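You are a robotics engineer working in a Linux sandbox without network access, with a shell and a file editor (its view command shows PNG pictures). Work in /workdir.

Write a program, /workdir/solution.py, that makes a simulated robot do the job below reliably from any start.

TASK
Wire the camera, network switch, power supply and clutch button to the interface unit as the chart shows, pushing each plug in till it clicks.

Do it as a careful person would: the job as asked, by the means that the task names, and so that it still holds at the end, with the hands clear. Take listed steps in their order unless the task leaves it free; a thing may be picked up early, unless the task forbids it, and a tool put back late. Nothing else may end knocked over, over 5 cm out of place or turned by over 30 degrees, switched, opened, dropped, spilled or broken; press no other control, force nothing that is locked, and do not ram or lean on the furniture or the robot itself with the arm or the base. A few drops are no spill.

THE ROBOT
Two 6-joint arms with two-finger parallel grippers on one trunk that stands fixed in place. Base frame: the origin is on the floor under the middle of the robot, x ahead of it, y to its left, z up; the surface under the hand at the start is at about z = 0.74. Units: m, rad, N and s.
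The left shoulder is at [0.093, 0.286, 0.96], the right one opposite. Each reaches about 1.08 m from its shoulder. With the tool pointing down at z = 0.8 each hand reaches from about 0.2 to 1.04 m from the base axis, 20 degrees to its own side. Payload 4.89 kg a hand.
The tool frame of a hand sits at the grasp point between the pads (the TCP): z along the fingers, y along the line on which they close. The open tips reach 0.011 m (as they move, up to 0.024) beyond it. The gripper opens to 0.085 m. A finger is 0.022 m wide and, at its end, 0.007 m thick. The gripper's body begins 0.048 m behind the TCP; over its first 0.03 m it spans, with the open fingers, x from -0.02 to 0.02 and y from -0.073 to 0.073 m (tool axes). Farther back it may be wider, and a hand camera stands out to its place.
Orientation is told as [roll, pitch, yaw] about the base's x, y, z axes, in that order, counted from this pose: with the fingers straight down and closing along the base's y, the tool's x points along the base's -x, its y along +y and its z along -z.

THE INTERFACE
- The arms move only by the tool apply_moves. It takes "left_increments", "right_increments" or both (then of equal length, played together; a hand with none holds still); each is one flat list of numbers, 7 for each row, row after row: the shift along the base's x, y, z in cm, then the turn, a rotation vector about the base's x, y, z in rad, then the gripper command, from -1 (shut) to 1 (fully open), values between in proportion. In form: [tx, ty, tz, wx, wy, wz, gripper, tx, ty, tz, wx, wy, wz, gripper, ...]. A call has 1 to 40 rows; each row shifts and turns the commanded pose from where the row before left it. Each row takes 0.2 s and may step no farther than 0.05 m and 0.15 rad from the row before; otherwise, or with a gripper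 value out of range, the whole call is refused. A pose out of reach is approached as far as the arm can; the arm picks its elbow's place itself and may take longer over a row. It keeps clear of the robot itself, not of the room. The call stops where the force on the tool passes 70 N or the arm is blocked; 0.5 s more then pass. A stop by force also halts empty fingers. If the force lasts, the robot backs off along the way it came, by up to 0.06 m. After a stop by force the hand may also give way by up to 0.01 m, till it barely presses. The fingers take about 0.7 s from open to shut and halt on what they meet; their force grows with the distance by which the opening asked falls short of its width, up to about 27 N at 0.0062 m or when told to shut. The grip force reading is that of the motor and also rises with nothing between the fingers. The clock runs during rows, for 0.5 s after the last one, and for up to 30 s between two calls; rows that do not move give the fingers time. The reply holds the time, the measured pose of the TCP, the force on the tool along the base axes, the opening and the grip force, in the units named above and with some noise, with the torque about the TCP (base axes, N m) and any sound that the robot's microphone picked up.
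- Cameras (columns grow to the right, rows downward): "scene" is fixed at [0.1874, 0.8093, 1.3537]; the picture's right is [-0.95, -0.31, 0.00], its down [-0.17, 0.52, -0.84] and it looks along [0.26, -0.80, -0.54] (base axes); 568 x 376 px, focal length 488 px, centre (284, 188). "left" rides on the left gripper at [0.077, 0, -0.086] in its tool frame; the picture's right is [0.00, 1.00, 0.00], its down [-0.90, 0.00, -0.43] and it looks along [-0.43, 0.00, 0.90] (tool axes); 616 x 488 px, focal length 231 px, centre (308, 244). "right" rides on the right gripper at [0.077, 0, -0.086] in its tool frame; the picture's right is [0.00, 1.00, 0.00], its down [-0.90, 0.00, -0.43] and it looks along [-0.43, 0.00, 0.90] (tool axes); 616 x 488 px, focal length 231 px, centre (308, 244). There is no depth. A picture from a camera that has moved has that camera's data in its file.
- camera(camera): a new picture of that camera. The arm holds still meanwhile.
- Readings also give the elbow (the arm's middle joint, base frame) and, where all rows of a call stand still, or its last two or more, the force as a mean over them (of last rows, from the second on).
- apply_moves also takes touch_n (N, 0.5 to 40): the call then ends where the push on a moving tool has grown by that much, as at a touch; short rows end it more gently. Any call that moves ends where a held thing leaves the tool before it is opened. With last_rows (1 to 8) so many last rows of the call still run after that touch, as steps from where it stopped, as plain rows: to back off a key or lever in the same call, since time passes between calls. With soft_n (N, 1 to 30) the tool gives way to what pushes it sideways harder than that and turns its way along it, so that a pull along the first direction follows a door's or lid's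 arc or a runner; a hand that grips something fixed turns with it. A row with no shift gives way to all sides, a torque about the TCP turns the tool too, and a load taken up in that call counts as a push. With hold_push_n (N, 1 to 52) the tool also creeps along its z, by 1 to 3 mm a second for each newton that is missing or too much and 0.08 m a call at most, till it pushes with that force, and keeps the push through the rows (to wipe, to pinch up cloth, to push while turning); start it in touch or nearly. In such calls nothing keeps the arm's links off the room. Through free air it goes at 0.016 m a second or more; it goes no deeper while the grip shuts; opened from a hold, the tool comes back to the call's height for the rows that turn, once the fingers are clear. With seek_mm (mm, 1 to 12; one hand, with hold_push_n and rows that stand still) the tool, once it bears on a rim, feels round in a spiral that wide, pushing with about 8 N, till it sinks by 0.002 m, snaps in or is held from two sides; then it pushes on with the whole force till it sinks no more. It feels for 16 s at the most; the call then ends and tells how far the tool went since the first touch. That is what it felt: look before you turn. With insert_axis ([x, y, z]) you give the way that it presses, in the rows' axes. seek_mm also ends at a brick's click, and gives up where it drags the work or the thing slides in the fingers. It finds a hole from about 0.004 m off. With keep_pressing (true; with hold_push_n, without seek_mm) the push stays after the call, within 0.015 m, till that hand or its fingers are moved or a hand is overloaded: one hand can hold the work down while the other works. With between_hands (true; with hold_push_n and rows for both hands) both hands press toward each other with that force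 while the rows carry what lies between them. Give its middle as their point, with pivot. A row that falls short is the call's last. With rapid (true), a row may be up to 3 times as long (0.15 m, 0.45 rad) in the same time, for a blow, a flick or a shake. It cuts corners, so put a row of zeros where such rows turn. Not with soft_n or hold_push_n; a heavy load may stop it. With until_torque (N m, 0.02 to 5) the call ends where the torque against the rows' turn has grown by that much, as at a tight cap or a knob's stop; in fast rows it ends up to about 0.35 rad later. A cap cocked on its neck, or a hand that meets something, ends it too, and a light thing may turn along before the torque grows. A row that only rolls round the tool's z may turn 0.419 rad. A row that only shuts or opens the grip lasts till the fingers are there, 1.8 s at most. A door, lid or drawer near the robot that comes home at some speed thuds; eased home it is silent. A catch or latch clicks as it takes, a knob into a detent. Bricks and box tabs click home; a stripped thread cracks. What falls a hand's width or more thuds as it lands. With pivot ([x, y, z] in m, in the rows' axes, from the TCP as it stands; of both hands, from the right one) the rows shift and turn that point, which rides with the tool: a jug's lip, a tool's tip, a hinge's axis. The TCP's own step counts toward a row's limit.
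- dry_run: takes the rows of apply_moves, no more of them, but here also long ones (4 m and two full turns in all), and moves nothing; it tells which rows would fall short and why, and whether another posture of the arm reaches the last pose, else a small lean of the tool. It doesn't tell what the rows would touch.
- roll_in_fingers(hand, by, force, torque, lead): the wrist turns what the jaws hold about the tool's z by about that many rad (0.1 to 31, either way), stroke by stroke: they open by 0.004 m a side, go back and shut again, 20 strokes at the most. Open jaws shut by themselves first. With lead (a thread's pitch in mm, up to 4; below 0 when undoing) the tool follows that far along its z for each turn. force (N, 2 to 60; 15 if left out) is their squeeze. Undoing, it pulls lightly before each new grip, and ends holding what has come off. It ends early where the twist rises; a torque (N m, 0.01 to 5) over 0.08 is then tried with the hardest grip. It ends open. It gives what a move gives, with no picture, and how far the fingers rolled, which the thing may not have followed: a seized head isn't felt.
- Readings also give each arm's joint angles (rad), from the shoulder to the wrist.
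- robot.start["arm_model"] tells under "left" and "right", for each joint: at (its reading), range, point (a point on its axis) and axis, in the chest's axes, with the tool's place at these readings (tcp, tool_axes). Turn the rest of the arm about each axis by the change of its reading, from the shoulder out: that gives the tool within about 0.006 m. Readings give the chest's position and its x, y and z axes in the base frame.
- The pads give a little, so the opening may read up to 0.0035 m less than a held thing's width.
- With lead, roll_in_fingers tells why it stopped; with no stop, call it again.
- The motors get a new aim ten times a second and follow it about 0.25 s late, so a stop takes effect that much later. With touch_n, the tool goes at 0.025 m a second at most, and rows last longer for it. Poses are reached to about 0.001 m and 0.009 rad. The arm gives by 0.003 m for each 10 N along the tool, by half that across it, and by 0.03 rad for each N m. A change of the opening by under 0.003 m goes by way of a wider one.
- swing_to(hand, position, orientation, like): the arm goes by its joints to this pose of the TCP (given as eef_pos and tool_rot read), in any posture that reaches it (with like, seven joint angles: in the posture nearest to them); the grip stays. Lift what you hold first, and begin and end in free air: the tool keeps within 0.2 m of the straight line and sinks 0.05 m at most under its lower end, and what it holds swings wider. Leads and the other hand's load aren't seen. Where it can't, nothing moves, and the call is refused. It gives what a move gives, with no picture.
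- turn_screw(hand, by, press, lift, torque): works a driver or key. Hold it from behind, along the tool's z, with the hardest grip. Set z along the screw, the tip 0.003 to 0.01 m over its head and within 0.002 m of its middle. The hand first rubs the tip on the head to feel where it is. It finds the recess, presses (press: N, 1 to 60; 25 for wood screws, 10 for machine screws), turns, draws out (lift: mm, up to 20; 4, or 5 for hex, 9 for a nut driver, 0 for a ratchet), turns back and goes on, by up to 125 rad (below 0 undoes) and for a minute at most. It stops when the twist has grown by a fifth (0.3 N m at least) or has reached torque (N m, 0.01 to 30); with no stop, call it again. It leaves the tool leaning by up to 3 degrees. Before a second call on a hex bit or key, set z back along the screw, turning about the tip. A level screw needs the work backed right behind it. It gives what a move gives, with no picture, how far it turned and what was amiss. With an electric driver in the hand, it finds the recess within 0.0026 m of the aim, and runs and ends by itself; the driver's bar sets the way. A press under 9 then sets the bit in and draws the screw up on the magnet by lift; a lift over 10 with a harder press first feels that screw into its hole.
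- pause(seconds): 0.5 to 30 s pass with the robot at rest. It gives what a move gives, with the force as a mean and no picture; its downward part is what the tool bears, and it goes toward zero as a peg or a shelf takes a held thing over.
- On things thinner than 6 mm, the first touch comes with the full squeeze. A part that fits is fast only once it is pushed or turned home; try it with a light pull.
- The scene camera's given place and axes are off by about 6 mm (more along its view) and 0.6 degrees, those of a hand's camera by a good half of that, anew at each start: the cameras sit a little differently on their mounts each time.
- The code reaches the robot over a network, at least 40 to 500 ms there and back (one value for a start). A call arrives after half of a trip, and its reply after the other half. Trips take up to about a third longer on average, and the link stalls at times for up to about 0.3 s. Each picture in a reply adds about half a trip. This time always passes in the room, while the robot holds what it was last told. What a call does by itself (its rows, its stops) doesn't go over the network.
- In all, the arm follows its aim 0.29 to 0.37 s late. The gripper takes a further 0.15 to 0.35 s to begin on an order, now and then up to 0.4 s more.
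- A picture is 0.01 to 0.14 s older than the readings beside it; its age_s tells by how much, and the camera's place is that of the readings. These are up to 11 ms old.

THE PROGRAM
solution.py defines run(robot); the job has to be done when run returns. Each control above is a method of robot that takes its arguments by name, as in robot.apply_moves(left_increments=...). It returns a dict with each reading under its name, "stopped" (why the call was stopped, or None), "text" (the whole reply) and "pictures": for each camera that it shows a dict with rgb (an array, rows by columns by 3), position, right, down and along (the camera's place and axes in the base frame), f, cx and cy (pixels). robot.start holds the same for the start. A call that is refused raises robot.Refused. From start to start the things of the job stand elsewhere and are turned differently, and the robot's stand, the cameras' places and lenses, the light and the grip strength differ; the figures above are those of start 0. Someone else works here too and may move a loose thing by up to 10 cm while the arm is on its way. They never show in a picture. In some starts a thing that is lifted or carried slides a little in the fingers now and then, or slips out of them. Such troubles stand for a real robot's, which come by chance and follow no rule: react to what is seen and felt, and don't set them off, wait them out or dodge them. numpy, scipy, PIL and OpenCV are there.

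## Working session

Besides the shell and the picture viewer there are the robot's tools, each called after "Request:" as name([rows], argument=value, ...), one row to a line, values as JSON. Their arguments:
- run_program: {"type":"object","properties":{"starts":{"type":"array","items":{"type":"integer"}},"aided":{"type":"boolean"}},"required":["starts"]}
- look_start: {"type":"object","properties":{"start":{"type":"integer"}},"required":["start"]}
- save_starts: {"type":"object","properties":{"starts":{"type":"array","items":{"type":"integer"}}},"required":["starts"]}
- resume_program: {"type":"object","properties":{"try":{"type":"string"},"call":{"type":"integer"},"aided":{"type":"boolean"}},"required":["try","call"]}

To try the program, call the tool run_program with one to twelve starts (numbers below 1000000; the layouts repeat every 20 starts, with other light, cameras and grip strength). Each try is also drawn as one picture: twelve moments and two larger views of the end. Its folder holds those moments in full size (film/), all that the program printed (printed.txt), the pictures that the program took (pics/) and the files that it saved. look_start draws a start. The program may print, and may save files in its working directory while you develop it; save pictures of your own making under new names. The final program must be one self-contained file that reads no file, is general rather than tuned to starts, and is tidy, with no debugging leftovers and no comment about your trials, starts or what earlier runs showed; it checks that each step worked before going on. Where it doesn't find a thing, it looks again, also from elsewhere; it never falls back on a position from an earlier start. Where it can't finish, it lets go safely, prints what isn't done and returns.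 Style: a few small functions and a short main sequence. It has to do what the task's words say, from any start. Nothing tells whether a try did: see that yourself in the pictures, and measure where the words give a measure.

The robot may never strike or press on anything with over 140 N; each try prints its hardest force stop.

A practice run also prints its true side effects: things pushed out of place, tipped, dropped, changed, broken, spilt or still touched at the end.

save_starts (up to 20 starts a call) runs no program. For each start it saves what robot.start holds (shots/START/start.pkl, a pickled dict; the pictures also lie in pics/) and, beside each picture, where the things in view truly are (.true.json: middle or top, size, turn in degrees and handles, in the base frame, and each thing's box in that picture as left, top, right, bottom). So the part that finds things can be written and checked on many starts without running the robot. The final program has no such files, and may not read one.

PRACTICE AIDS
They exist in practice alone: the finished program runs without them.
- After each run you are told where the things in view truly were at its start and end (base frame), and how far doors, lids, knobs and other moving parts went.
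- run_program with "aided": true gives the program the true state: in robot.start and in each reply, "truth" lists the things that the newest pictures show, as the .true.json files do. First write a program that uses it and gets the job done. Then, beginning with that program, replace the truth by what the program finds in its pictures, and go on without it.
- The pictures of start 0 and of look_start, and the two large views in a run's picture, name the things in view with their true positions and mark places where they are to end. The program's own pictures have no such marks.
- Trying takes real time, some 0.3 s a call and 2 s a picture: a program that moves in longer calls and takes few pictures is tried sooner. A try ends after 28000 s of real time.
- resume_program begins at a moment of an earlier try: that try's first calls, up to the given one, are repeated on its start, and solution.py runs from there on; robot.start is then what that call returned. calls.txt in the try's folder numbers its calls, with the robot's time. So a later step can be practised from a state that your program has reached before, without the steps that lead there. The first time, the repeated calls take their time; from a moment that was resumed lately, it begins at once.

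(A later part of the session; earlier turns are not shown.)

```bash
cd /workdir && cat src/c_plugs.py src/d_hand.py
```

```text
# ---------------------------------------------------------------- plugs

class Plug:
    """A plug's pose: the middle of its body's front face, and its axes (ahead, left, up) as columns."""

    def __init__(self, colour, front, axes, match=0.0):
        self.colour, self.front, self.axes, self.match = colour, front, axes, match
        self.ahead = axes[:, 0]
        self.middle = front - self.ahead * BODY / 2
        self.tip = front + self.ahead * PIN[colour]
        self.yaw = np.arctan2(self.ahead[1], self.ahead[0])

    def shifted(self, change):
        """The plug moved along its own axes by change[:3] and turned about its middle by change[3:6]."""
        axes = self.axes @ turn(change[3:6])
        return Plug(self.colour, self.middle + self.axes @ change[:3] + axes[:, 0] * BODY / 2, axes)

    def carried(self, old, new):
        """The plug after a hand that holds it went from the pose `old` to `new`."""
        rotation = new[1] @ old[1].T
        return Plug(self.colour, new[0] + rotation @ (self.front - old[0]), rotation @ self.axes)

    def parts(self):
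        """Corner points of the body, the strain relief, the metal end and the space of the cable."""
        ring = np.exp(2j * np.pi * np.arange(16) / 16)
        round_plug = WIDTH[self.colour] == THICK
        box = np.array([a * y + 1j * b * z for a in (-1, 1) for b in (-1, 1) for y, z in ((9, 6), (8, 7))]) / 1000
        body = ring * THICK / 2 if round_plug else box
        pin = ring * 0.003 if round_plug else box * 0.65
        shapes = (((0, body), (-BODY, body)),
                  ((-BODY, ring * 0.004), (-BODY - RELIEF, ring * 0.0027)),
                  ((0, pin), (PIN[self.colour], pin)),
                  ((-BODY - RELIEF, ring * 0.004), (-BODY - 0.03, ring * 0.012)))
        return [self.front + np.concatenate([np.stack([x + 0 * c.real, c.real, c.imag], 1) for x, c in shape])
                @ self.axes.T for shape in shapes]


def depth_inside(corners, pixels):
    """How many pixels deep each pixel lies in the convex hull of the corners; below 0 outside it."""
    hull = corners[cv2.convexHull(np.float32(corners), returnPoints=False).ravel()]
    edges = np.roll(hull, -1, 0) - hull
    normals = edges[:, ::-1] * [-1, 1] / (np.linalg.norm(edges, axis=1, keepdims=True) + 1e-9)
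    return (pixels @ normals.T - (hull * normals).sum(1)).min(1)


def outline_pixels(view, plug, cover, margin):
    """The pixels on and round the plug that nothing else may hide, and how much of each has its colour."""
    body, relief, pin, cable = (view.project(part) for part in plug.parts())
    both = np.concatenate([body, relief])
    low = np.clip(both.min(0) - margin, 0, cover.shape[::-1]).astype(int)
    high = np.clip(both.max(0) + margin + 1, 0, cover.shape[::-1]).astype(int)
    pixels = np.mgrid[low[0]:high[0], low[1]:high[1]].reshape(2, -1).T
    depth = np.maximum(depth_inside(body, pixels), depth_inside(relief, pixels))
    hidden = ndimage.binary_dilation(view.others(plug.colour) > 0.5, iterations=2)[pixels[:, 1], pixels[:, 0]]
    hidden |= (depth_inside(cable, pixels) > 0) & (depth < 1)
    if (view.place - plug.front) @ plug.ahead > 0:
        hidden |= depth_inside(pin, pixels) > -1
    pixels = pixels[(depth > -margin) & ~hidden]
    return pixels.astype(float), cover[pixels[:, 1], pixels[:, 0]]


def fit_plug(views, plug, spread):
    """Move the plug till its outline fits the views; `spread` is how far each of its six ways may be off."""
    covers = [view.coverage(plug.colour) for view in views]
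    change = np.zeros(6)

    def drawn(v, softness):
        body, relief = plug.shifted(v).parts()[:2]
        depth = [np.maximum(depth_inside(view.project(body), pixels), depth_inside(view.project(relief), pixels))
                 for view, (pixels, _) in zip(views, samples)]
        return 0.5 + 0.5 * np.tanh(np.concatenate(depth) / softness)

    for margin, softness in ((8, 2.0), (4, 0.9)):
        samples = [outline_pixels(view, plug.shifted(change), cover, margin) for view, cover in zip(views, covers)]
        seen = np.concatenate([values for _, values in samples])
        if seen.sum() < 30:
            return plug.shifted(change)
        change = least_squares(lambda v: np.concatenate([0.6 * (drawn(v, softness) - seen), v / spread]),
                               change, x_scale=spread, max_nfev=15, ftol=1e-3).x
    fitted, model = plug.shifted(change), drawn(change, softness)
    fitted.match = np.minimum(model, seen).sum() / np.maximum(model, seen).sum()
    return fitted


LYING = np.array([0.005, 0.005, 0.0002, 0.02, 0.01, 0.3])


def plug_templates(colour):
    """Seen from above at 1 mm a pixel, pointing down the rows: weights for the lead's colour and for metal."""
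    along, across = np.mgrid[-36:37, -36:37]
    across, half = abs(across), WIDTH[colour] * 500
    zones = (((abs(along) <= 14) & (across < half), 1.0),
             ((along < -16) & (along > -30) & (across < 3), 0.25),
             ((abs(along) <= 14) & (across > half + 3) & (across < half + 8), -0.5),
             ((along < -20) & (along > -28) & (across > 6) & (across < 11), -0.15),
             ((along > 19) & (along < 28) & (across < half), -0.35))
    pin = (along > 16) & (along < 15 + PIN[colour] * 1000) & (across < half - 3)
    return np.float32(sum(zone * weight / zone.sum() for zone, weight in zones)), np.float32(0.25 * pin / pin.sum())


def find_plugs(view, colour, face_x, centre, radius):
    """The plugs of this colour that lie on the table in front of the devices, within `radius` of `centre`."""
    xs = np.arange(max(centre[0] - radius, face_x - 0.4), min(centre[0] + radius, face_x + 0.03), 0.001)
    ys = centre[1] + np.arange(-radius, radius, 0.001)
    table = grid((TABLE_Z + THICK / 2) * Z, X, xs, Y, ys)
    own, metal = view.sample(view.masks[colour], table), view.sample(view.masks["metal"], table)
    own += 0.4 * view.sample(view.others(colour), table) * ndimage.maximum_filter(own, 9)
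    own[xs > face_x] = 0
    templates, scores = plug_templates(colour), []
    for degrees in range(0, 360, 10):
        kernels = (cv2.warpAffine(t, cv2.getRotationMatrix2D((36, 36), degrees, 1), t.shape) for t in templates)
        scores.append(sum(cv2.filter2D(image, -1, kernel, borderType=cv2.BORDER_CONSTANT)
                          for image, kernel in zip((own, metal), kernels)))
    best, angle, plugs = np.max(scores, 0), np.argmax(scores, 0), []
    for _ in range(4):
        i, j = np.unravel_index(best.argmax(), best.shape)
        if best[i, j] < 0.75:
            break
        axes = turn(np.radians(10 * angle[i, j]) * Z)
        plugs.append(fit_plug([view], Plug(colour, table[i, j] + axes[:, 0] * BODY / 2, axes), LYING))
        offset = (table - table[i, j]) @ axes
        best[(abs(offset[..., 0] + 0.005) < 0.033) & (abs(offset[..., 1]) < 0.012)] = 0
    for plug in plugs:
        plug.view = view
    return [plug for plug in plugs if plug.match > 0.6]


def trace_cable(view, plug, length):
    """Points 6 mm apart along a plug's cable on the table, each with the heading that leads back to the plug."""
    image = view.masks[plug.colour] + 0.5 * view.others(plug.colour)
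    ray = plug.front - plug.ahead * TAIL - view.place
    point, yaw = view.place + ray * (TABLE_Z + 0.003 - view.place[2]) / ray[2], plug.yaw
    bends, reach, cable = np.linspace(-0.4, 0.4, 17), np.arange(2, 16)[:, None] * 0.001, []
    for _ in range(int(length / 0.006)):
        cable.append((point, yaw))
        scores = view.sample(image, point - heading(yaw + bends)[:, None] * reach).mean(1) - 0.2 * abs(bends)
        if scores.max() < 0.3:
            break
        yaw = yaw + bends[scores.argmax()]
        point = point - 0.006 * heading(yaw)
    return cable


class Clutter:
    """What lies on the table below a camera: points of other leads, and of all that isn't seen to be bare table."""

    def __init__(self, view, colour):
        steps = np.arange(-0.3, 0.3, 0.0015)
        table = grid(np.array([*view.place[:2], TABLE_Z + 0.005]), X, steps, Y, steps)
        self.foreign = table[view.sample(view.others(colour), table) > 0.5]
        self.things = table[view.sample(1 - view.not_table(), table) < 0.5]

    def hinders(self, grip, held_width, ahead):
        """Whether a finger would land on something, or another lead crosses up to `ahead` of the pads' middle."""
        outer, count = grip.width / 2 + FINGER_THICK + 0.0015, 0
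        for points, front, inner in ((self.foreign, ahead, 0), (self.things, FINGER_HALF, held_width / 2 + 0.004)):
            along, across, _ = ((points - grip.pad) @ turn(grip.angles[0] * Z)).T
            beside = (abs(along) < FINGER_HALF + 0.002) & (abs(across) < outer)
            before = (along > 0) & (along < front) & (abs(across) < held_width / 2)
            count += ((beside | before) & (abs(across) >= inner)).sum()
        return count > 3

    def room(self, point):
        """How far the nearest other lead is from this point."""
        return np.linalg.norm(self.foreign - point, axis=1).min(initial=1)


# ---------------------------------------------------------------- hands

class Hand:
    """One arm. Its poses are asked for as a place and the angles (yaw, lean, roll) of `tool_axes`."""

    def __init__(self, robot, side):
        self.robot, self.side = robot, side
        self.mount, self.angles, self.heard, self.parked = np.zeros(6), np.zeros(3), set(), False
        self.read(robot.start)
        self.width = self.opening
        self.take_pose_as_aim()

    def read(self, reply):
        self.place = np.array(reply[self.side + "_eef_pos"])
        self.axes = Rotation.from_euler("xyz", reply[self.side + "_tool_rot"]).as_matrix() @ TOOL_DOWN
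        self.pose = self.place, self.axes
        self.opening = reply[self.side + "_opening"]
        self.heard |= {word for word in ("snap", "pop") if word in str(reply.get("heard"))}

    def take_pose_as_aim(self):
        yaw, roll, pitch = Rotation.from_matrix(self.axes @ TOOL_DOWN).as_euler("ZXY")
        self.aim, self.angles = self.pose, np.array([self.angles[0] + wrap(yaw - self.angles[0]), -pitch, roll])

    def rows(self, path, step, step_turn):
        """The rows that take the commanded pose through the path's places and angles."""
        (place, axes), angles, rows = self.aim, self.angles, []
        for goal, goal_angles in path:
            start, swing = place, np.subtract(goal_angles, angles)
            count = int(max(np.linalg.norm(goal - start) / step, abs(swing).sum() / step_turn)) + 1
            for share in np.arange(1, count + 1) / count:
                next_place, next_axes = start + share * (goal - start), tool_axes(*(angles + share * swing))
                rows.append([*(next_place - place) * 100, *Rotation.from_matrix(next_axes @ axes.T).as_rotvec()])
                place, axes = next_place, next_axes
            angles = angles + swing
        return rows

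    def arguments(self, rows):
        grip = min(self.width / 0.0425 - 1, 1)
        return {self.side + "_increments": [float(value) for row in rows for value in (*row, grip)]}

    def reaches(self, *path):
        return "fall short" not in self.robot.dry_run(**self.arguments(self.rows(path, 0.3, 0.7)))["text"]

    def follow(self, path, step=0.04, rest=0, **options):
        """Go through the poses and rest for some rows; tells whether the hand got to the end unstopped."""
        rows, self.parked = self.rows(path, step, min(0.11, 5 * step)) + [[0] * 6] * rest, False
        for first in range(0, len(rows), 40):
            reply = self.robot.apply_moves(**self.arguments(rows[first:first + 40]), **options)
            self.read(reply)
            if reply["stopped"] or "out of reach" in reply["text"] or "hold_push_n" in options:
                self.take_pose_as_aim()
                return False
        self.angles = np.array(path[-1][1], float)
        self.aim = path[-1][0], tool_axes(*self.angles)
        return True

    def move(self, place=None, angles=None, width=None, **options):
        self.width = self.width if width is None else width
        return self.follow([(self.aim[0] if place is None else place, self.angles if angles is None else angles)],
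                           **options)

    def settle(self, place, angles, tolerance):
        """Go to the pose, then take out what the joints' friction leaves of the error."""
        for tries_left in range(6, -1, -1):
            if not self.move(place, angles, step=0.015):
                return False
            error = place - self.place
            twist = Rotation.from_matrix(tool_axes(*angles) @ self.axes.T).as_rotvec()
            twist *= np.linalg.norm(twist) > 0.012
            if not tries_left or (np.linalg.norm(error) < tolerance and not twist.any()):
                return np.linalg.norm(error) < 0.004
            self.aim = place - 0.75 * error, turn(-twist) @ self.aim[1]

    def look(self):
        return View(self.robot.camera(camera=self.side)["pictures"][self.side], self.mount)

    def look_from(self, place, angles, width=None):
        self.move(place, angles, width, rest=2)
        return self.look()

    def let_go(self, width):
        """Open a little and draw the fingers back along themselves."""
        self.move(width=width, rest=1)
        self.move(self.place - 0.05 * self.axes[:, 2], step=0.015)
        self.rise()

    def rise(self):
        if self.place[2] < TRAVEL_Z - 0.01:
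            self.move(np.array([self.place[0] - 0.01, self.place[1], TRAVEL_Z]))

    def park(self):
        if not self.parked:
            self.rise()
            self.move(np.array([0.42, 0.6 if self.side == "left" else -0.6, 1.05]), (0, 0, 0))
            self.parked = True


class Grip:
    """A way to take hold at `pad`, a point on a plug's axis; the fingertips go `depth` below that point."""

    def __init__(self, pad, angles, width, depth=0.0065):
        self.pad, self.angles, self.width = pad, np.array(angles, float), width
        axes = tool_axes(*angles)
        lowest = abs(axes[2]) @ [FINGER_HALF, width / 2 + FINGER_THICK, FINGER_TIP]
        self.place = pad + axes[:, 2] * (lowest - depth) / axes[2, 2]
        self.pose = self.place, self.angles
        self.above = np.array([*self.place[:2], TRAVEL_Z]), self.angles

    def hand_points(self):
        """Points on the fingers, their linkage, the gripper's body and its camera."""
        back, half = np.arange(0, 0.2, 0.006), self.width / 2
        half_x = np.interp(back, [0.037, 0.055, 0.085, 0.09], [FINGER_HALF, 0.02, 0.02, 0.045])
        half_y = np.interp(back, [0.035, 0.047, 0.088], [half + FINGER_THICK, half + 0.032, 0.066])
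        points = [np.stack([a * half_x, b * half_y, FINGER_TIP - back], 1)
                  for a in (-1, 0, 1) for b in np.linspace(-1, 1, 7)]
        points.append([(x, y, -0.072) for x in (0.06, 0.1) for y in (-0.025, 0, 0.025)])
        return self.place + np.concatenate(points) @ tool_axes(*self.angles).T

    def take(self, hand):
        """Lower the open fingers and shut them; fails if they land on something."""
        if not hand.settle(self.place + 0.022 * Z, self.angles, 0.0012):
            return False
        hand.move(self.place, step=0.004, touch_n=4)
        if hand.place[2] - self.place[2] > 0.0045:
            return False
        hand.move(width=0, rest=1)
        return True
```

```bash
cd /workdir && sed -n 1,330p src/e_job.py
```

```text
# ---------------------------------------------------------------- the bench

def view_row(hand, middle, sign):
    """Views of the unit from several sides, and of the devices on this hand's side of it."""
    poses = (((-0.09, 0, 0.09), (0, 0.5, 0)),
             ((-0.075, 0, 0.06), (0.6, 0.5, 0)),
             ((-0.075, 0, 0.06), (0, 0.55, 0.5)),
             ((-0.075, 0, 0.06), (-0.6, 0.5, 0)),
             ((-0.075, 0, 0.06), (0, 0.55, -0.5)),
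             ((-0.055, sign * 0.052, 0.035), (0, 0.2, 0)),
             ((-0.06, sign * 0.2, 0.045), (0, 0.3, 0)),
             ((-0.06, sign * 0.325, 0.045), (0, 0.3, 0)),
             ((-0.1, sign * 0.25, 0.08), (0, 0.5, 0)))
    hand.move(middle + [-0.1, sign * 0.05, 0.16], (0, 0.5, 0))
    views = [(hand.side, hand.look_from(middle + offset, angles)) for offset, angles in poses]
    hand.park()
    return views


def locate_sockets(hands):
    """Find all eight sockets and calibrate both hand cameras on them; None if one can't be found."""
    hands["left"].park()
    looks = (hands["right"].look_from(np.array([x, y, 0.94]), (0, 0.5, 0))
             for x, y in ((0.45, -0.05), (0.4, 0.1), (0.5, -0.2), (0.36, -0.1), (0.5, 0.1)))
    sockets = next(filter(None, map(find_unit, looks)), None)
    if sockets is None:
        return None
    middle, views, mounts = np.mean(list(sockets.values()), 0), [], {side: np.zeros(6) for side in hands}
    for shift in ((0, 0, 0), (-0.015, 0.03, 0.01)):
        views += view_row(hands["right"], middle + shift, -1) + view_row(hands["left"], middle + shift, 1)
        beside = [view for _, view in views if abs(view.place[1] - middle[1]) > 0.15]
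        for _ in range(4):
            known = adjust(views, sockets, mounts)
            for colour in DEVICE:
                if (colour, "device") not in known:
                    sockets.update(find_device(beside, colour, sockets[colour, "unit"]))
        log(mounts, np.array(list(sockets.values())).T)
        if len(known) == 2 * len(DEVICE):
            for side, hand in hands.items():
                hand.mount = mounts[side]
            return sockets
    return None


class Bench:
    """The hands, the sockets, which of these hold their plug, and the places where a grip has failed."""

    def __init__(self, hands, sockets):
        self.hands, self.sockets, self.seated, self.failed = hands, sockets, set(), []
        self.face_x, self.middle_y = np.mean(list(sockets.values()), 0)[:2]

    def hands_for(self, y):
        """Both hands in turn, first the one that is better placed for work at y; the other waits aside."""
        busy_left = self.hands["right"].parked - self.hands["left"].parked
        for side in ("left", "right") if y + 0.07 * busy_left > 0 else ("right", "left"):
            self.hands[OTHER[side]].park()
            yield self.hands[side]

    def look_from(self, place, angles):
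        return next(self.hands_for(place[1])).look_from(np.array(place), angles, 0.085)

    def allows(self, grip):
        """Whether the grip is a new one and keeps the hand off the devices and the seated plugs."""
        x, y, z = grip.hand_points().T
        ahead, height = x - self.face_x, z - TABLE_Z
        camera_post = abs(y - self.sockets["blue", "device"][1]) < 0.05
        hits = (ahead > -0.004) & (height < np.where(camera_post, 0.19, 0.095))
        for key in self.seated:
            hits |= (ahead > -0.048) & (abs(y - self.sockets[key][1]) < 0.014) & (z < SOCKET_Z + 0.012)
        return not hits.any() and all(np.linalg.norm(grip.pad - pad) > 0.008 for pad in self.failed)

    def toward(self, colour):
        """The side of the unit, 1 for left or -1 for right, on which this colour's device stands."""
        return np.sign(self.sockets[colour, "device"][1] - self.middle_y)

    def open_spot(self, colour):
        """A place for this lead's plugs on the table, in the gap between the leads that run left and right."""
        return np.array([max(self.face_x - 0.18, 0.325), self.middle_y + 0.075 * self.toward(colour), TABLE_Z])

    def off_table(self, points, clear):
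        """How far the points lie outside the safe part of the table, which ends `clear` before the devices."""
        x, y = points[:, 0] - self.face_x, points[:, 1] - self.middle_y
        return np.max([x + clear, -0.23 - x, abs(y) - 0.36, 0 * x], 0)

    def loose_plugs(self, view, colour, centre, radius):
        plugs = find_plugs(view, colour, self.face_x, centre, radius)
        seated = [view.project(self.sockets[key] - BODY / 2 * X) for key in self.seated if key[0] == colour]
        return [plug for plug in plugs if all(np.linalg.norm(view.project(plug.middle) - s) > 15 for s in seated)]


def search(bench, colour, count):
    """Look over the table for that many loose plugs."""
    plugs = []
    for x, y, z in ((-0.12, 0, 0.22), (-0.1, -0.2, 0.2), (-0.1, 0.2, 0.21), (-0.22, 0, 0.2)):
        view = bench.look_from((bench.face_x + x, bench.middle_y + y, TABLE_Z + z), (0, 0, 0))
        for plug in sorted(bench.loose_plugs(view, colour, view.place, 0.4), key=lambda p: -p.match):
            if all(np.linalg.norm(plug.middle - known.middle) > 0.015 for known in plugs):
                plugs.append(plug)
                check('survey', plug)
        if len(plugs) >= count:
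            break
    return plugs[:count]


def suits_unit(bench, plug):
    """How well a plug suits the unit's socket: best if its cable bends toward the device, so no loop forms."""
    bend = trace_cable(plug.view, plug, LENGTH[plug.colour] / 2 + 0.03)[-1][1] - plug.yaw
    log('  bend', plug.middle, bend)
    return 10 * plug.middle[0] - bench.toward(plug.colour) * bend


def buried(bench, plug):
    """Whether a lead that is already wired runs across this plug or its half of the cable."""
    cable = [plug.middle] + [point for point, _ in trace_cable(plug.view, plug, LENGTH[plug.colour] / 2)]
    wired = np.max([plug.view.masks[colour] * ((colour, "device") in bench.seated) for colour in DEVICE], 0)
    return (plug.view.sample(ndimage.maximum_filter(wired, 7), np.array([cable])) > 0.7).any()


def look_down_on(bench, plug):
    """The plug as it shows from straight above, or None."""
    x, y, _ = plug.middle
    near_post = x > bench.face_x - 0.12 and y > bench.sockets["blue", "device"][1] - 0.13
    view = bench.look_from((x + 0.055, y, TABLE_Z + (0.22 if near_post else 0.14)), (0, -0.2, 0))
    plugs = bench.loose_plugs(view, plug.colour, plug.middle, 0.05)
    return min(plugs, key=lambda p: np.linalg.norm(p.middle - plug.middle), default=None)


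def windings(yaw):
    """The wrist can come to a heading that is nearly backward by either way round."""
    return [yaw] if abs(yaw) < 2.2 else [yaw, yaw - np.copysign(2 * np.pi, yaw)]


# ---------------------------------------------------------------- freeing a plug

def open_place(bench, clutter, plug, cable):
    """Where to draw the last point of this stretch of cable, so that the plug trails onto open table."""
    (start, yaw), length = cable[-1], 0.03 + 0.006 * (len(cable) - 1)
    moved = cKDTree([plug.tip, plug.front, plug.middle] + [point for point, _ in cable])
    things = np.concatenate([clutter.foreign, clutter.things[moved.query(clutter.things)[0] > 0.018]])
    ways, distances = (part.ravel() for part in np.meshgrid(np.linspace(-1.5, 1.5, 21), np.arange(0.05, 0.17, 0.01)))
    goals = start - heading(yaw + ways) * distances[:, None]
    yaws = np.arctan2(*(plug.middle - goals).T[1::-1])
    ends = goals + heading(yaws) * length
    room = np.min([cKDTree(things).query(ends + heading(yaws) * s)[0] for s in (-0.015, 0, 0.02)], 0)
    scores = (np.minimum(room, 0.035) - 0.05 * distances - 0.02 * np.maximum(abs(yaws) - 1.6, 0)
              - bench.off_table(ends, 0.08) - 10 * bench.off_table(goals, 0.06))
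    return goals[scores.argmax()], yaws[scores.argmax()]


def pinches(bench, clutter, point, yaw, rolls=()):
    """The free grips on a cable that has this heading at this point."""
    tilts = [(0, 0), (0.35, 0), (-0.35, 0)] + [(0, roll) for roll in rolls]
    for (lean, roll), facing in product(tilts, sorted((wrap(yaw), wrap(yaw + np.pi)), key=abs)):
        grip = Grip(point, (facing, lean, roll), 0.018, depth=0.004)
        if bench.allows(grip) and not clutter.hinders(grip, 0.008, 0):
            yield grip


def drags(bench, plug):
    """Ways to draw the plug onto open table, those that pinch near it first: each a grip and two paths."""
    clutter, cable = Clutter(plug.view, plug.colour), trace_cable(plug.view, plug, 0.24)
    for k, (point, yaw) in list(enumerate(cable))[::2]:
        for grip in pinches(bench, clutter, point, yaw, () if k else (0.3, -0.3, 0.5, -0.5)):
            goal, goal_yaw = open_place(bench, clutter, plug, cable[:k + 1])
            end = Grip(goal, grip.angles + [wrap(goal_yaw - yaw), 0, 0], grip.width, depth=0.001)
            yield grip, [(end.place + 0.016 * Z, end.angles), end.pose], []


def laying(top, way, length):
    """Places for a hand from which this length of lead hangs, to set it down and trail it off along `way`."""
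    spot = np.array([*top[:2], TABLE_Z])
    return [spot + length * (np.sin(angle) * way + np.cos(angle) * Z) for angle in (0, 1.05, 1.4)]


def lifts(bench, plug):
    """Ways to lift a lead near its middle till it hangs free, and to lay it down with its plugs in the open."""
    half = LENGTH[plug.colour] / 2 - TAIL - PIN[plug.colour]
    spot = plug.middle - plug.ahead * half / 2
    for _ in range(2):
        view = bench.look_from((np.clip(spot[0], 0.33, bench.face_x - 0.12), spot[1], TABLE_Z + 0.22), (0, 0, 0))
        cable = trace_cable(view, plug, half + 0.13)
        spot = cable[min(int(half / 0.006), len(cable) - 1)][0] + 0.05 * plug.ahead
    log('-- traced', len(cable), half / 0.006, spot)
    clutter, away = Clutter(view, plug.colour), -bench.toward(plug.colour) * Y
    spots = [(abs(0.006 * k - half), clutter.room(point), point, yaw) for k, (point, yaw) in enumerate(cable)][::2]
    spots = [spot for spot in spots if spot[0] < 0.13 and spot[1] > 0.022]
    for off, _, point, yaw in sorted(spots, key=lambda spot: spot[0] - 3 * min(spot[1], 0.045)):
        for grip in pinches(bench, clutter, point, yaw):
            hang = half + off + 0.075
            top = np.array([np.clip(point[0], 0.32, bench.face_x - 0.13), point[1], TABLE_Z + hang + 0.08])
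            over = bench.open_spot(plug.colour) - 2 * off * away + (hang + 0.08) * Z
            grip.note = off
            yield grip, [(top, grip.angles)], [(place, (0, 0, 0)) for place in [over] + laying(over, away, hang)]


def reels(bench, key):
    """Ways to fetch a loose plug to open table by lifting the cable that runs to it from this socket."""
    colour, socket = key[0], bench.sockets[key]
    view = bench.look_from((bench.face_x - 0.13, socket[1], TABLE_Z + 0.24), (0, 0, 0))
    cable = trace_cable(view, Plug(colour, socket, np.eye(3)), LENGTH[colour] - 0.16)
    clutter, tail, away = Clutter(view, colour), socket - TAIL * X, -bench.toward(colour) * Y
    log('-- traced from socket', len(cable), cable[-1])
    for k in range(len(cable) - 1, 25, -2):
        (point, yaw), slack = cable[k], 0.006 * k - 0.025
        loose = LENGTH[colour] - slack - 0.08
        height = min(loose + 0.05, 0.9 * slack + 0.04)
        top = bench.open_spot(colour) + np.sqrt(max(loose ** 2 - height ** 2, 0)) * heading(yaw) + height * Z
        top[0] = min(top[0], bench.face_x)
        path = [top] + laying(bench.open_spot(colour), away, loose)[1:]
        path = [tail + (place - tail) * min(slack / np.linalg.norm(place - tail), 1) for place in path]
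        for grip in pinches(bench, clutter, point, yaw):
            grip.note = k
            yield grip, [(place, grip.angles) for place in path], []


def move_lead(bench, ways):
    """Pinch the cable and take it along the first of the ways that a hand can go; tells whether that worked."""
    ways = list(islice(ways, 40))
    for hand in bench.hands_for(np.mean([ways[0][0].pad[1], ways[0][1][-1][0][1]])) if ways else ():
        for grip, pulling, lowering in ways:
            if hand.reaches(grip.above, grip.pose, *pulling, *lowering):
                log('-- drag', hand.side, grip.pad, grip.angles, len(pulling), len(lowering), getattr(grip, 'note', ''))
                hand.move(*grip.above, grip.width)
                moved = grip.take(hand) and hand.opening > 0.0005 and pull(hand, grip, pulling, lowering)
                log('-- moved', moved)
                snap()
                bench.failed.append(grip.pad)
                hand.let_go(grip.width)
                return moved
    log('-- no way', len(ways))
    return False


def pull(hand, grip, pulling, lowering):
    """Take the pinched cable along both paths; where it snags on the first, bring it back to the table."""
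    hand.move(hand.place + 0.018 * Z, step=0.01)
    moved = hand.follow(pulling, step=0.005, touch_n=4) and (not lowering or hand.follow(lowering, step=0.015))
    if not moved and hand.place[2] > TABLE_Z + 0.1:
        hand.move(grip.place + 0.04 * Z, grip.angles, step=0.015)
    return moved


# ---------------------------------------------------------------- plugging in

HELD = np.array([0.002, 0.0005, 0.002, 0.01, 0.15, 0.02])


def body_grip(plug, lean, yaw=0.0):
    """The grip on a plug's body; of the wrist's windings it takes the one nearest to `yaw`."""
    angles = yaw + wrap(plug.yaw - yaw), lean, 0
    return Grip(plug.front - plug.ahead * PAD_BACK, angles, WIDTH[plug.colour] + 0.011)


def choose_grip(bench, plug, key):
    """A hand and a grip on the plug's body that is free, within reach and fit for this socket, or None."""
    clutter, socket = Clutter(plug.view, plug.colour), Plug(plug.colour, bench.sockets[key], np.eye(3))
    leans = (0.3, 0.45) if key == ("blue", "device") else (0.1, 0.3, 0.45)
    grips = [grip for yaw, lean in product(windings(plug.yaw), leans) for grip in [body_grip(plug, lean, yaw)]
             if bench.allows(grip) and not clutter.hinders(grip, WIDTH[plug.colour], PAD_BACK + PIN[plug.colour])]
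    for hand in bench.hands_for((plug.middle[1] + socket.front[1]) / 2) if grips else ():
        for grip in grips:
            seat = body_grip(socket, grip.angles[1])
            if hand.reaches(grip.above, grip.pose, grip.above, seat.above, seat.pose):
                return hand, grip
    return None


def pick(bench, hand, plug, grip):
    """Take the plug; gives it as it sits in the tool's frame, or None."""
    hand.move(*grip.above, grip.width)
    seen = fit_plug([hand.look_from(grip.place + 0.05 * Z, grip.angles)], plug, LYING)
    check('close', seen)
    if seen.match < 0.6 or np.linalg.norm(seen.middle - plug.middle) > 0.005:
        return None
    yaw, lean, _ = grip.angles
    grip = body_grip(seen, lean, yaw)
    if not grip.take(hand) or abs(hand.opening - WIDTH[plug.colour]) > 0.002:
        bench.failed.append(grip.pad)
        hand.let_go(grip.width)
        return None
    axes = hand.axes @ tool_axes(0, lean, 0).T
    held = Plug(plug.colour, seen.front - axes[:, 1] * ((seen.front - hand.place) @ axes[:, 1]), axes)
    return held.carried(hand.pose, (np.zeros(3), np.eye(3)))


def carry(hand, goal, angles, height):
    """Lift the plug, and take it at this height over the table to above the goal."""
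    start, end = (np.array([*place[:2], TABLE_Z + height]) for place in (hand.place, goal))
    return (hand.move(hand.place + 0.03 * Z, step=0.01)
            and hand.follow([(start + 0.25 * (end - start), hand.angles), (end, angles)], step=0.025))


def as_held(hand, held):
    """The plug in the tool's frame as the camera shows it, or None if it has slid too far."""
    expected = held.carried((np.zeros(3), np.eye(3)), hand.pose)
    seen = fit_plug([hand.look()], expected, HELD)
    check('carried', expected)
    check('fit', seen)
    slip = np.linalg.norm(seen.tip - expected.tip)
    log('slip', slip, (seen.tip - expected.tip), np.arcsin(seen.ahead[2]))
    if seen.match < 0.7 or slip > 0.009 or seen.ahead @ expected.ahead < np.cos(0.2):
        return None
    return held if slip < 0.0045 else seen.carried(hand.pose, (np.zeros(3), np.eye(3)))


def push_home(hand, socket, touch, colour):
    """Push on from `touch`, where the tip meets the socket; feel for the hole, and tilt a plug that jams in it."""
    hand.heard.discard("snap")
    hand.move(touch + 0.006 * X, step=0.002, touch_n=6)
    if hand.place[0] - touch[0] > 0.003 and "snap" not in hand.heard:
        hand.move(touch + (PIN[colour] + 0.009) * X, step=0.002, touch_n=17)
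    if "snap" not in hand.heard:
        hand.move(rest=3, hold_push_n=18, seek_mm=5, insert_axis=[1, 0, 0])
    log('depth', hand.place - touch, hand.heard)
    for tilt in np.array([0.1, 0.1, -0.3]) * np.sign(hand.place[2] - touch[2]):
        if "snap" in hand.heard or hand.place[0] - touch[0] < 0.003:
            break
        hand.move(socket + turn(-tilt * Y) @ (hand.place - socket), hand.angles + [0, tilt, 0], step=0.005)
        hand.move(hand.place + 0.012 * X, step=0.002, touch_n=15)
        log('depth tilted', tilt, hand.place - touch, hand.heard)
    return "snap" in hand.heard


def insert(hand, held, socket, angles):
    """Come down before the socket, check how the plug sits and push it in; tells whether it clicked."""
    touch = socket - tool_axes(*angles) @ held.tip
    if not hand.move(touch - 0.04 * X + 0.01 * Z, angles, step=0.02) or hand.opening < THICK - 0.003:
        return False
```

```bash
cd /workdir && sed -n 331,800p src/e_job.py; cat src/z_debug.py
```

```text
    held = as_held(hand, held)
    if held is None:
        return False
    touch = socket - tool_axes(*angles) @ held.tip
    return hand.settle(touch - 0.005 * X, angles, 0.0008) and push_home(hand, socket, touch, held.colour)


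def put_back(hand, grip):
    """Lay the plug down at the grip's place, if it is still in the fingers."""
    hand.move(hand.place - 0.03 * X * (hand.place[2] < TRAVEL_Z), step=0.01)
    hand.rise()
    if hand.opening > 0.002:
        hand.move(*grip.above, step=0.025)
        hand.move(grip.place + 0.03 * Z, step=0.025)
        hand.move(grip.place + 0.002 * Z, step=0.004, touch_n=4)
    hand.let_go(grip.width)


def plug_in(bench, hand, grip, plug, key):
    socket, angles = bench.sockets[key], (0, grip.angles[1], 0)
    height = 0.2 if any(colour == plug.colour for colour, _ in bench.seated) else 0.1
    held = pick(bench, hand, plug, grip)
    if held is None:
        hand.rise()
    elif (carry(hand, socket - tool_axes(*angles) @ held.tip - 0.06 * X, angles, height)
          and insert(hand, held, socket, angles)):
        bench.seated.add(key)
        hand.let_go(grip.width)
    else:
        put_back(hand, grip)


def work_on(bench, plug, key):
    """Plug this end in, or else draw it clear; tells whether either could be tried."""
    plug = look_down_on(bench, plug)
    if plug is None:
        return False
    check('above', plug)
    choice = choose_grip(bench, plug, key)
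    log('=====', key, 'BLOCKED' if choice is None else (choice[0].side, choice[1].angles))
    if choice is None:
        return move_lead(bench, drags(bench, plug))
    plug_in(bench, *choice, plug, key)
    return True


def wire(bench, colour):
    """Plug in both ends of a lead, after lifting it out from under the leads that are wired."""
    lifted = False
    for _ in range(ATTEMPTS):
        keys = [(colour, end) for end in ("unit", "device") if (colour, end) not in bench.seated]
        if not keys:
            return
        state(bench)
        plugs = sorted(search(bench, colour, len(keys)), key=lambda plug: -suits_unit(bench, plug))
        log('===== found', colour, len(plugs), 'of', len(keys))
        if len(keys) == 2 and not lifted and any(buried(bench, plug) for plug in plugs):
            lifted = any(move_lead(bench, lifts(bench, plug)) for plug in plugs)
            if lifted:
                continue
        if not any(work_on(bench, plug, key) for plug, key in zip(plugs, keys)):
            seated = [key for key in bench.seated if key[0] == colour]
            ways = [reels(bench, key) for key in seated] or [lifts(bench, plug) for plug in plugs]
            any(move_lead(bench, way) for way in ways)


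def inspect(bench):
    """Look at the plugs that have clicked in, and strike off those that have come out again."""
    for y in bench.middle_y + np.array([-0.25, 0, 0.25]):
        view = bench.look_from((bench.face_x + 0.03, y, TABLE_Z + 0.235), (0, -0.2, 0))
        for key in [key for key in bench.seated if abs(bench.sockets[key][1] - y) < 0.125]:
            socket = bench.sockets[key]
            seen = fit_plug([view], Plug(key[0], socket, np.eye(3)), np.array([0.004, 0.001, 0.0003, 0.01, 0.01, 0.03]))
            log('inspect', key, round(seen.match, 2), (seen.front - socket) * 1000)
            if seen.match < 0.5:
                bench.seated.remove(key)


ATTEMPTS = 7


def run(robot):
    hands = {side: Hand(robot, side) for side in ("left", "right")}
    bench = Bench(hands, locate_sockets(hands))
    for _ in range(1):
        for colour in DEVICE:
            wire(bench, colour)
        inspect(bench)
        if len(bench.seated) == len(bench.sockets):
            break
    for hand in hands.values():
        hand.park()
    print("Not plugged:", set(bench.sockets) - bench.seated)


# ==== DEBUG
import time, pickle
np.set_printoptions(precision=4, suppress=True, linewidth=200)
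_LOG = open('log.txt', 'w'); _T = {'t0': time.time(), 'n': 0, 'time': 0}
def log(*a):
    print(*a, file=_LOG, flush=True)
def check(tag, plug):
    ts = [t for t in (_T.get('truth') or []) if t['name'] == plug.colour + ' plug']
    mid = plug.front + plug.ahead * (PIN[plug.colour] - 0.04) / 2
    txt = f"  ?{tag} {plug.colour} at {np.round(mid,4)} yaw {np.degrees(plug.yaw):.0f} pitch {np.degrees(np.arcsin(plug.ahead[2])):.1f} m {plug.match:.2f}"
    if ts:
        t = min(ts, key=lambda t: np.linalg.norm(t['centre'] - mid))
        txt += f" ERR {np.round((mid - t['centre']) @ turn(plug.yaw*Z) * 1000, 1)} yaw {(np.degrees(plug.yaw) - 90 - t['yaw'] + 180) % 360 - 180:.0f} true tilt {t.get('tilt')} z {t.get('foot_top_z')}"
    log(txt)
def state(bench):
    log('STATE', _T['n'], repr(dict(sockets={k: v.round(5).tolist() for k, v in bench.sockets.items()}, mounts={k: h.mount.round(5).tolist() for k, h in bench.hands.items()}, seated=bench.seated, parked={k: h.parked for k, h in bench.hands.items()})))
def snap():
    _T['robot'].camera(camera='scene')
def restore(robot, st):
    hands = {side: Hand(robot, side) for side in ("left", "right")}
    for k, h in hands.items():
        h.mount = np.array(st['mounts'][k]); h.parked = st['parked'][k]
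    bench = Bench(hands, {k: np.array(v) for k, v in st['sockets'].items()}); bench.seated = set(st['seated'])
    return bench
class _Spy:
    def __init__(s, robot):
        s.robot = robot; s.Refused = robot.Refused
        s.start = robot.start if 'left_eef_pos' in robot.start else robot.pause(seconds=0.5)
    def __getattr__(s, name):
        def call(**kw):
            r = getattr(s.robot, name)(**kw); _T['n'] += 1
            if name == 'camera':
                t = r.get('truth'); _T['truth'] = t['things'] if isinstance(t, dict) else t
                _T['pic'] = _T.get('pic', 0) + 1
                log(f"#{_T['n']} PIC{_T['pic']} {kw['camera']}")
            elif name == 'apply_moves':
                sd = 'left' if 'left_increments' in kw else 'right'
                opts = {k: v for k, v in kw.items() if 'increments' not in k}
                notes = [l[:110] for l in r['text'].split('\n') if l.startswith(('heard', 'stopped', 'the ', sd + ' hand'))]
                log(f"#{_T['n']} t{r['time_s']:.0f}/{time.time()-_T['t0']:.0f} {sd[0]} n{len(kw[sd+'_increments'])//7}", r[sd+'_eef_pos'], r[sd+'_tool_rot'], 'F', r.get(sd+'_mean force', r[sd+'_contact_force']), 'op', r[sd+'_opening'], opts or '', *notes)
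            elif name == 'dry_run' and 'short' in r['text']:
                log(f"#{_T['n']} dry", r['text'][:100].replace('would fall short', ''))
            return r
        return call
_run = run
def run(robot):
    _T['robot'] = _Spy(robot)
    _run(_T['robot'])
```

```bash
cd /workdir && ls runs | tail -15 && ls runs/017_start0 && cat tools/pm.py tools/pmm.py tools/ev.sh tools/brief.py && python3 tools/brief.py 017
```

```text
015_start5
015_start7
016_start7
017_start0
017_start1
017_start11
017_start12
017_start16
017_start17
017_start18
017_start3
017_start4
017_start6
017_start7
017_start8
calls.txt
film
film.png
log.txt
pics
printed.txt
solution.py
"""python3 tools/pm.py runprefix cols scale n1 n2 ...  -> v/a.png  (n = PIC number in log)"""
import sys, glob
sys.path.insert(0, '/workdir/tools')
from PIL import Image, ImageDraw
def pics(run):
    d = f'/workdir/runs/{run}'
    return [p for p in sorted(glob.glob(d + '/pics/*.png'), key=lambda p: int(p.split('/')[-1].split('_')[0])) if not p.split('/')[-1].startswith('000')]
if __name__ == '__main__':
    run, cols, scale = sys.argv[1], int(sys.argv[2]), float(sys.argv[3])
    P = pics(run); ims = []
    for a in sys.argv[4:]:
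        crop = a.endswith('c'); n = int(a.rstrip('c'))
        im = Image.open(P[n - 1 if n > 0 else n]).convert('RGB')
        if crop: im = im.crop((154, 170, 462, 414))
        im = im.resize((int(616 * scale), int(488 * scale)), Image.LANCZOS)
        ImageDraw.Draw(im).text((4, 4), a, fill=(255, 255, 255)); ims.append(im)
    w, h = ims[0].size
    out = Image.new('RGB', (w * min(cols, len(ims)), h * ((len(ims) + cols - 1) // cols)))
    for k, im in enumerate(ims): out.paste(im, (w * (k % cols), h * (k // cols)))
    out.save('/workdir/v/a.png')
"""python3 tools/pmm.py RUN cols scale start:pic ... -> v/a.png"""
import sys
sys.path.insert(0, '/workdir')
from tools.pm import pics
from PIL import Image, ImageDraw
run, cols, scale = sys.argv[1], int(sys.argv[2]), float(sys.argv[3]); ims = []
for a in sys.argv[4:]:
    s, n = a.split(':'); im = Image.open(pics(f'{run}_start{s}')[int(n.rstrip('ct')) - 1]).convert('RGB')
    im = im.crop((154, 170, 462, 414) if n.endswith('c') else (100, 40, 516, 370) if n.endswith('t') else (0, 0, *im.size))
    im = im.resize((int(616 * scale), int(488 * scale)), Image.LANCZOS); ImageDraw.Draw(im).text((4, 4), a, fill=(255, 255, 255)); ims.append(im)
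w, h = ims[0].size
out = Image.new('RGB', (w * min(cols, len(ims)), h * ((len(ims) + cols - 1) // cols)))
for k, im in enumerate(ims): out.paste(im, (w * (k % cols), h * (k // cols)))
out.save('/workdir/v/a.png')
#!/bin/bash
# events of a run
grep -E "=====|^-- |^depth|^inspect|PIC|left the tool|pop|out of reach|!!" runs/$1/log.txt | awk '/PIC/{p=$2; next} {print p, substr($0,1,115)}' | sed -e 's/array//g' -e 's/  */ /g' | sed -n "${2:-1},${3:-400}p"
"""one line per colour: B blocked, P pick, ok/x insertion, t tilt, d drag, L lift, R reel, ! failed"""
import sys, re, glob
for d in sorted(glob.glob(f'/workdir/runs/{sys.argv[1]}_start*'), key=lambda d: int(d.split('start')[1])):
    out, pic, col, kind = [], 0, None, 'd'
    for l in open(d + '/log.txt'):
        m = re.search(r'PIC(\d+)', l)
        if m: pic = m.group(1)
        if l.startswith('===== found'):
            w = l.split(); kind = 'd'
            if w[2] != col: col = w[2]; out.append('|' + col[0].upper() + ':')
            if w[3] != w[5]: out.append(f'lost{pic}')
        elif l.startswith('====='): out.append(('B' if 'BLOCKED' in l else 'P') + ('u' if 'unit' in l else 'd') + pic); kind = 'd'
        elif l.startswith('-- traced'): kind = 'R' if 'socket' in l else 'L'
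        elif l.startswith('-- moved'): out.append(kind + ('' if 'True' in l else '!'))
        elif l.startswith('-- no way'): out.append(kind + '0')
        elif l.startswith('-- flip'): out.append('FLIP')
        elif l.startswith('-- reseat'): out.append('RESEAT')
        elif l.startswith('depth'): out.append(('t' if 'tilted' in l else '') + ('ok' if 'snap' in l else 'x'))
        elif 'left the tool' in l or 'stopped in' in l and 'on the tool chan' not in l: out.append('STOP' + l.split()[0])
        elif l.startswith('#') and 'pop' in l: out.append('POP' + l.split()[0])
        elif l.startswith('#') and 'out of reach' in l: out.append('OOR' + l.split()[0])
        elif l.startswith('inspect') and float(l.split(')')[1].split()[0]) < 0.7: out.append('low' + l.split(')')[1].split()[0])
    print(d.split('start')[1], ' '.join(out))
0 |Y: Bu21 d Bu24 d Bu27 d Pu30 STOP#119 ok Bd34 d Bd37 d! R0 Bd41 d0 R0 |B: Pu44 ok Pd48 ok |R: L Pu56 ok Bd60 d Pd63 STOP#299 ok |G: L Pu71 ok Pd75 ok
1 |Y: Bu39 d Pu42 STOP#127 ok Pd46 ok |B: Pu50 ok Pd54 ok |R: L0 L0 Pu62 ok Bd66 d Pd69 ok |G: OOR#310 L! L Bu80 d Pu83 STOP#376 x tok Pd87 STOP#404 ok
3 |Y: Pu21 ok Pd25 ok |B: Pu29 ok Pd33 STOP#143 ok |R: L Pu41 STOP#195 ok Pd45 ok |G: L Pu53 STOP#265 x tx tok Pd57 ok
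4 |Y: Bu39 d Pu42 ok Pd46 Bd49 d Pd52 Bd55 d Pd58 |B: Pu61 ok Pd65 ok |R: L Bu73 d Bu76 d! Pd78 STOP#325 ok Bu82 d0 R! Bu86 d0 R Bu90 d! R Bu95 d! R0 |G: L Bu103 d Bu106 d Pu109 ok Pd113 STOP#524 ok
6 OOR#21 |Y: Bu21 d Bu24 d! Pd26 STOP#92 ok Pu30 ok |B: Pu34 ok Pd38 ok |R: L0 L0 Bu46 d! L L Pu57 ok Pd61 STOP#277 ok |G: L Pu69 STOP#323 x tok Pd73 ok
7 |Y: Pu21 STOP#65 ok Pd25 STOP#88 ok |B: Pu29 ok Pd33 STOP#137 ok |R: L Pu41 STOP#184 ok Pd45 STOP#209 ok |G: L Pu53 STOP#253 x tx tok Pd57 ok
8 |Y: Bu21 d Pu24 STOP#87 ok Bd28 d Bd31 d Pd34 ok |B: Pu38 ok Pd42 STOP#193 ok |R: L Pu50 ok Pd54 ok |G: L Pu62 STOP#317 x tx tx tx Pu66 STOP#352 x tx tok Pd70 ok
11 |Y: Bu21 d Pu24 STOP#81 ok Pd28 ok |B: Bu32 d0 Bd33 d0 L Bu38 d Bu41 d Pu44 ok Bd48 d Pd51 STOP#229 ok |R: L Bu59 d! Pd61 STOP#289 ok Bu65 d Bu68 d Pu71 ok |G: L Pu79 Pu83 Pu87 Pu91 Pu95 Pu99
12 |Y: Bu21 d Bu24 d Bu27 d Bu30 d lost35 Bu36 d Bu40 d Bu44 d0 Bd45 d0 L0 L0 |B: Pu51 ok Pd55 STOP#217 ok |R: L0 L Pu65 ok Pd69 ok |G: L Bu77 d Pu80 STOP#353 x tx tok Pd84 ok
16 OOR#21 |Y: Bu21 d Bu24 d Pu27 ok Pd31 ok |B: Pu35 ok Bd39 d Pd42 OOR#193 ok |R: L Pu50 STOP#256 ok Pd54 STOP#279 ok |G: L Bu62 d Pu65 STOP#344 ok Pd69 OOR#364 Pd72 OOR#390 Pd75 ok
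17 |Y: Pu21 STOP#63 ok Bd25 d Bd28 d Bd31 d! R0 Bd35 d0 R0 Bd38 d0 R0 Bd41 d0 R0 |B: Pu44 STOP#166 ok Pd48 ok |R: L Pu56 ok Pd60 ok |G: L Pu68 STOP#316 x tx tok Pd72 STOP#343 ok
18 |Y: Bu21 d! Pd23 STOP#78 ok Pu27 ok |B: Bu31 d Pu34 ok Bd38 d Pd41 STOP#186 ok |R: L0 L Pu51 ok Bd55 d Pd58 OOR#266 Bd61 d Pd64 STOP#304 ok |G: L Bu72 d Pu75 STOP#370 x tok Bd79 d Bd82 d Pd85 STOP#431 ok
```

View /workdir/start0/pics/000_scene.png

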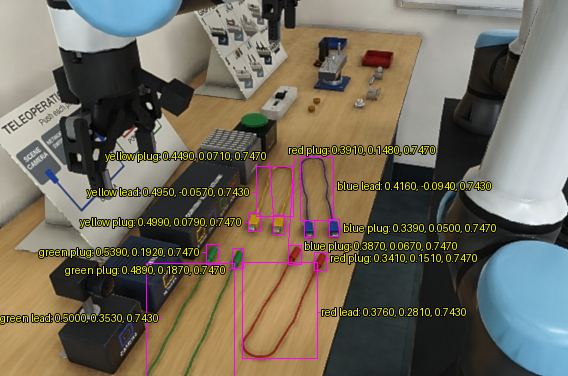

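```bash
cd /workdir && python3 tools/pmm.py 017 4 0.62 0:21t 1:39t 4:39t 6:21t 8:21t 11:21t 12:21t 16:21t 18:21t 17:25t 0:34t 8:28t
```

```text
(no output)
```

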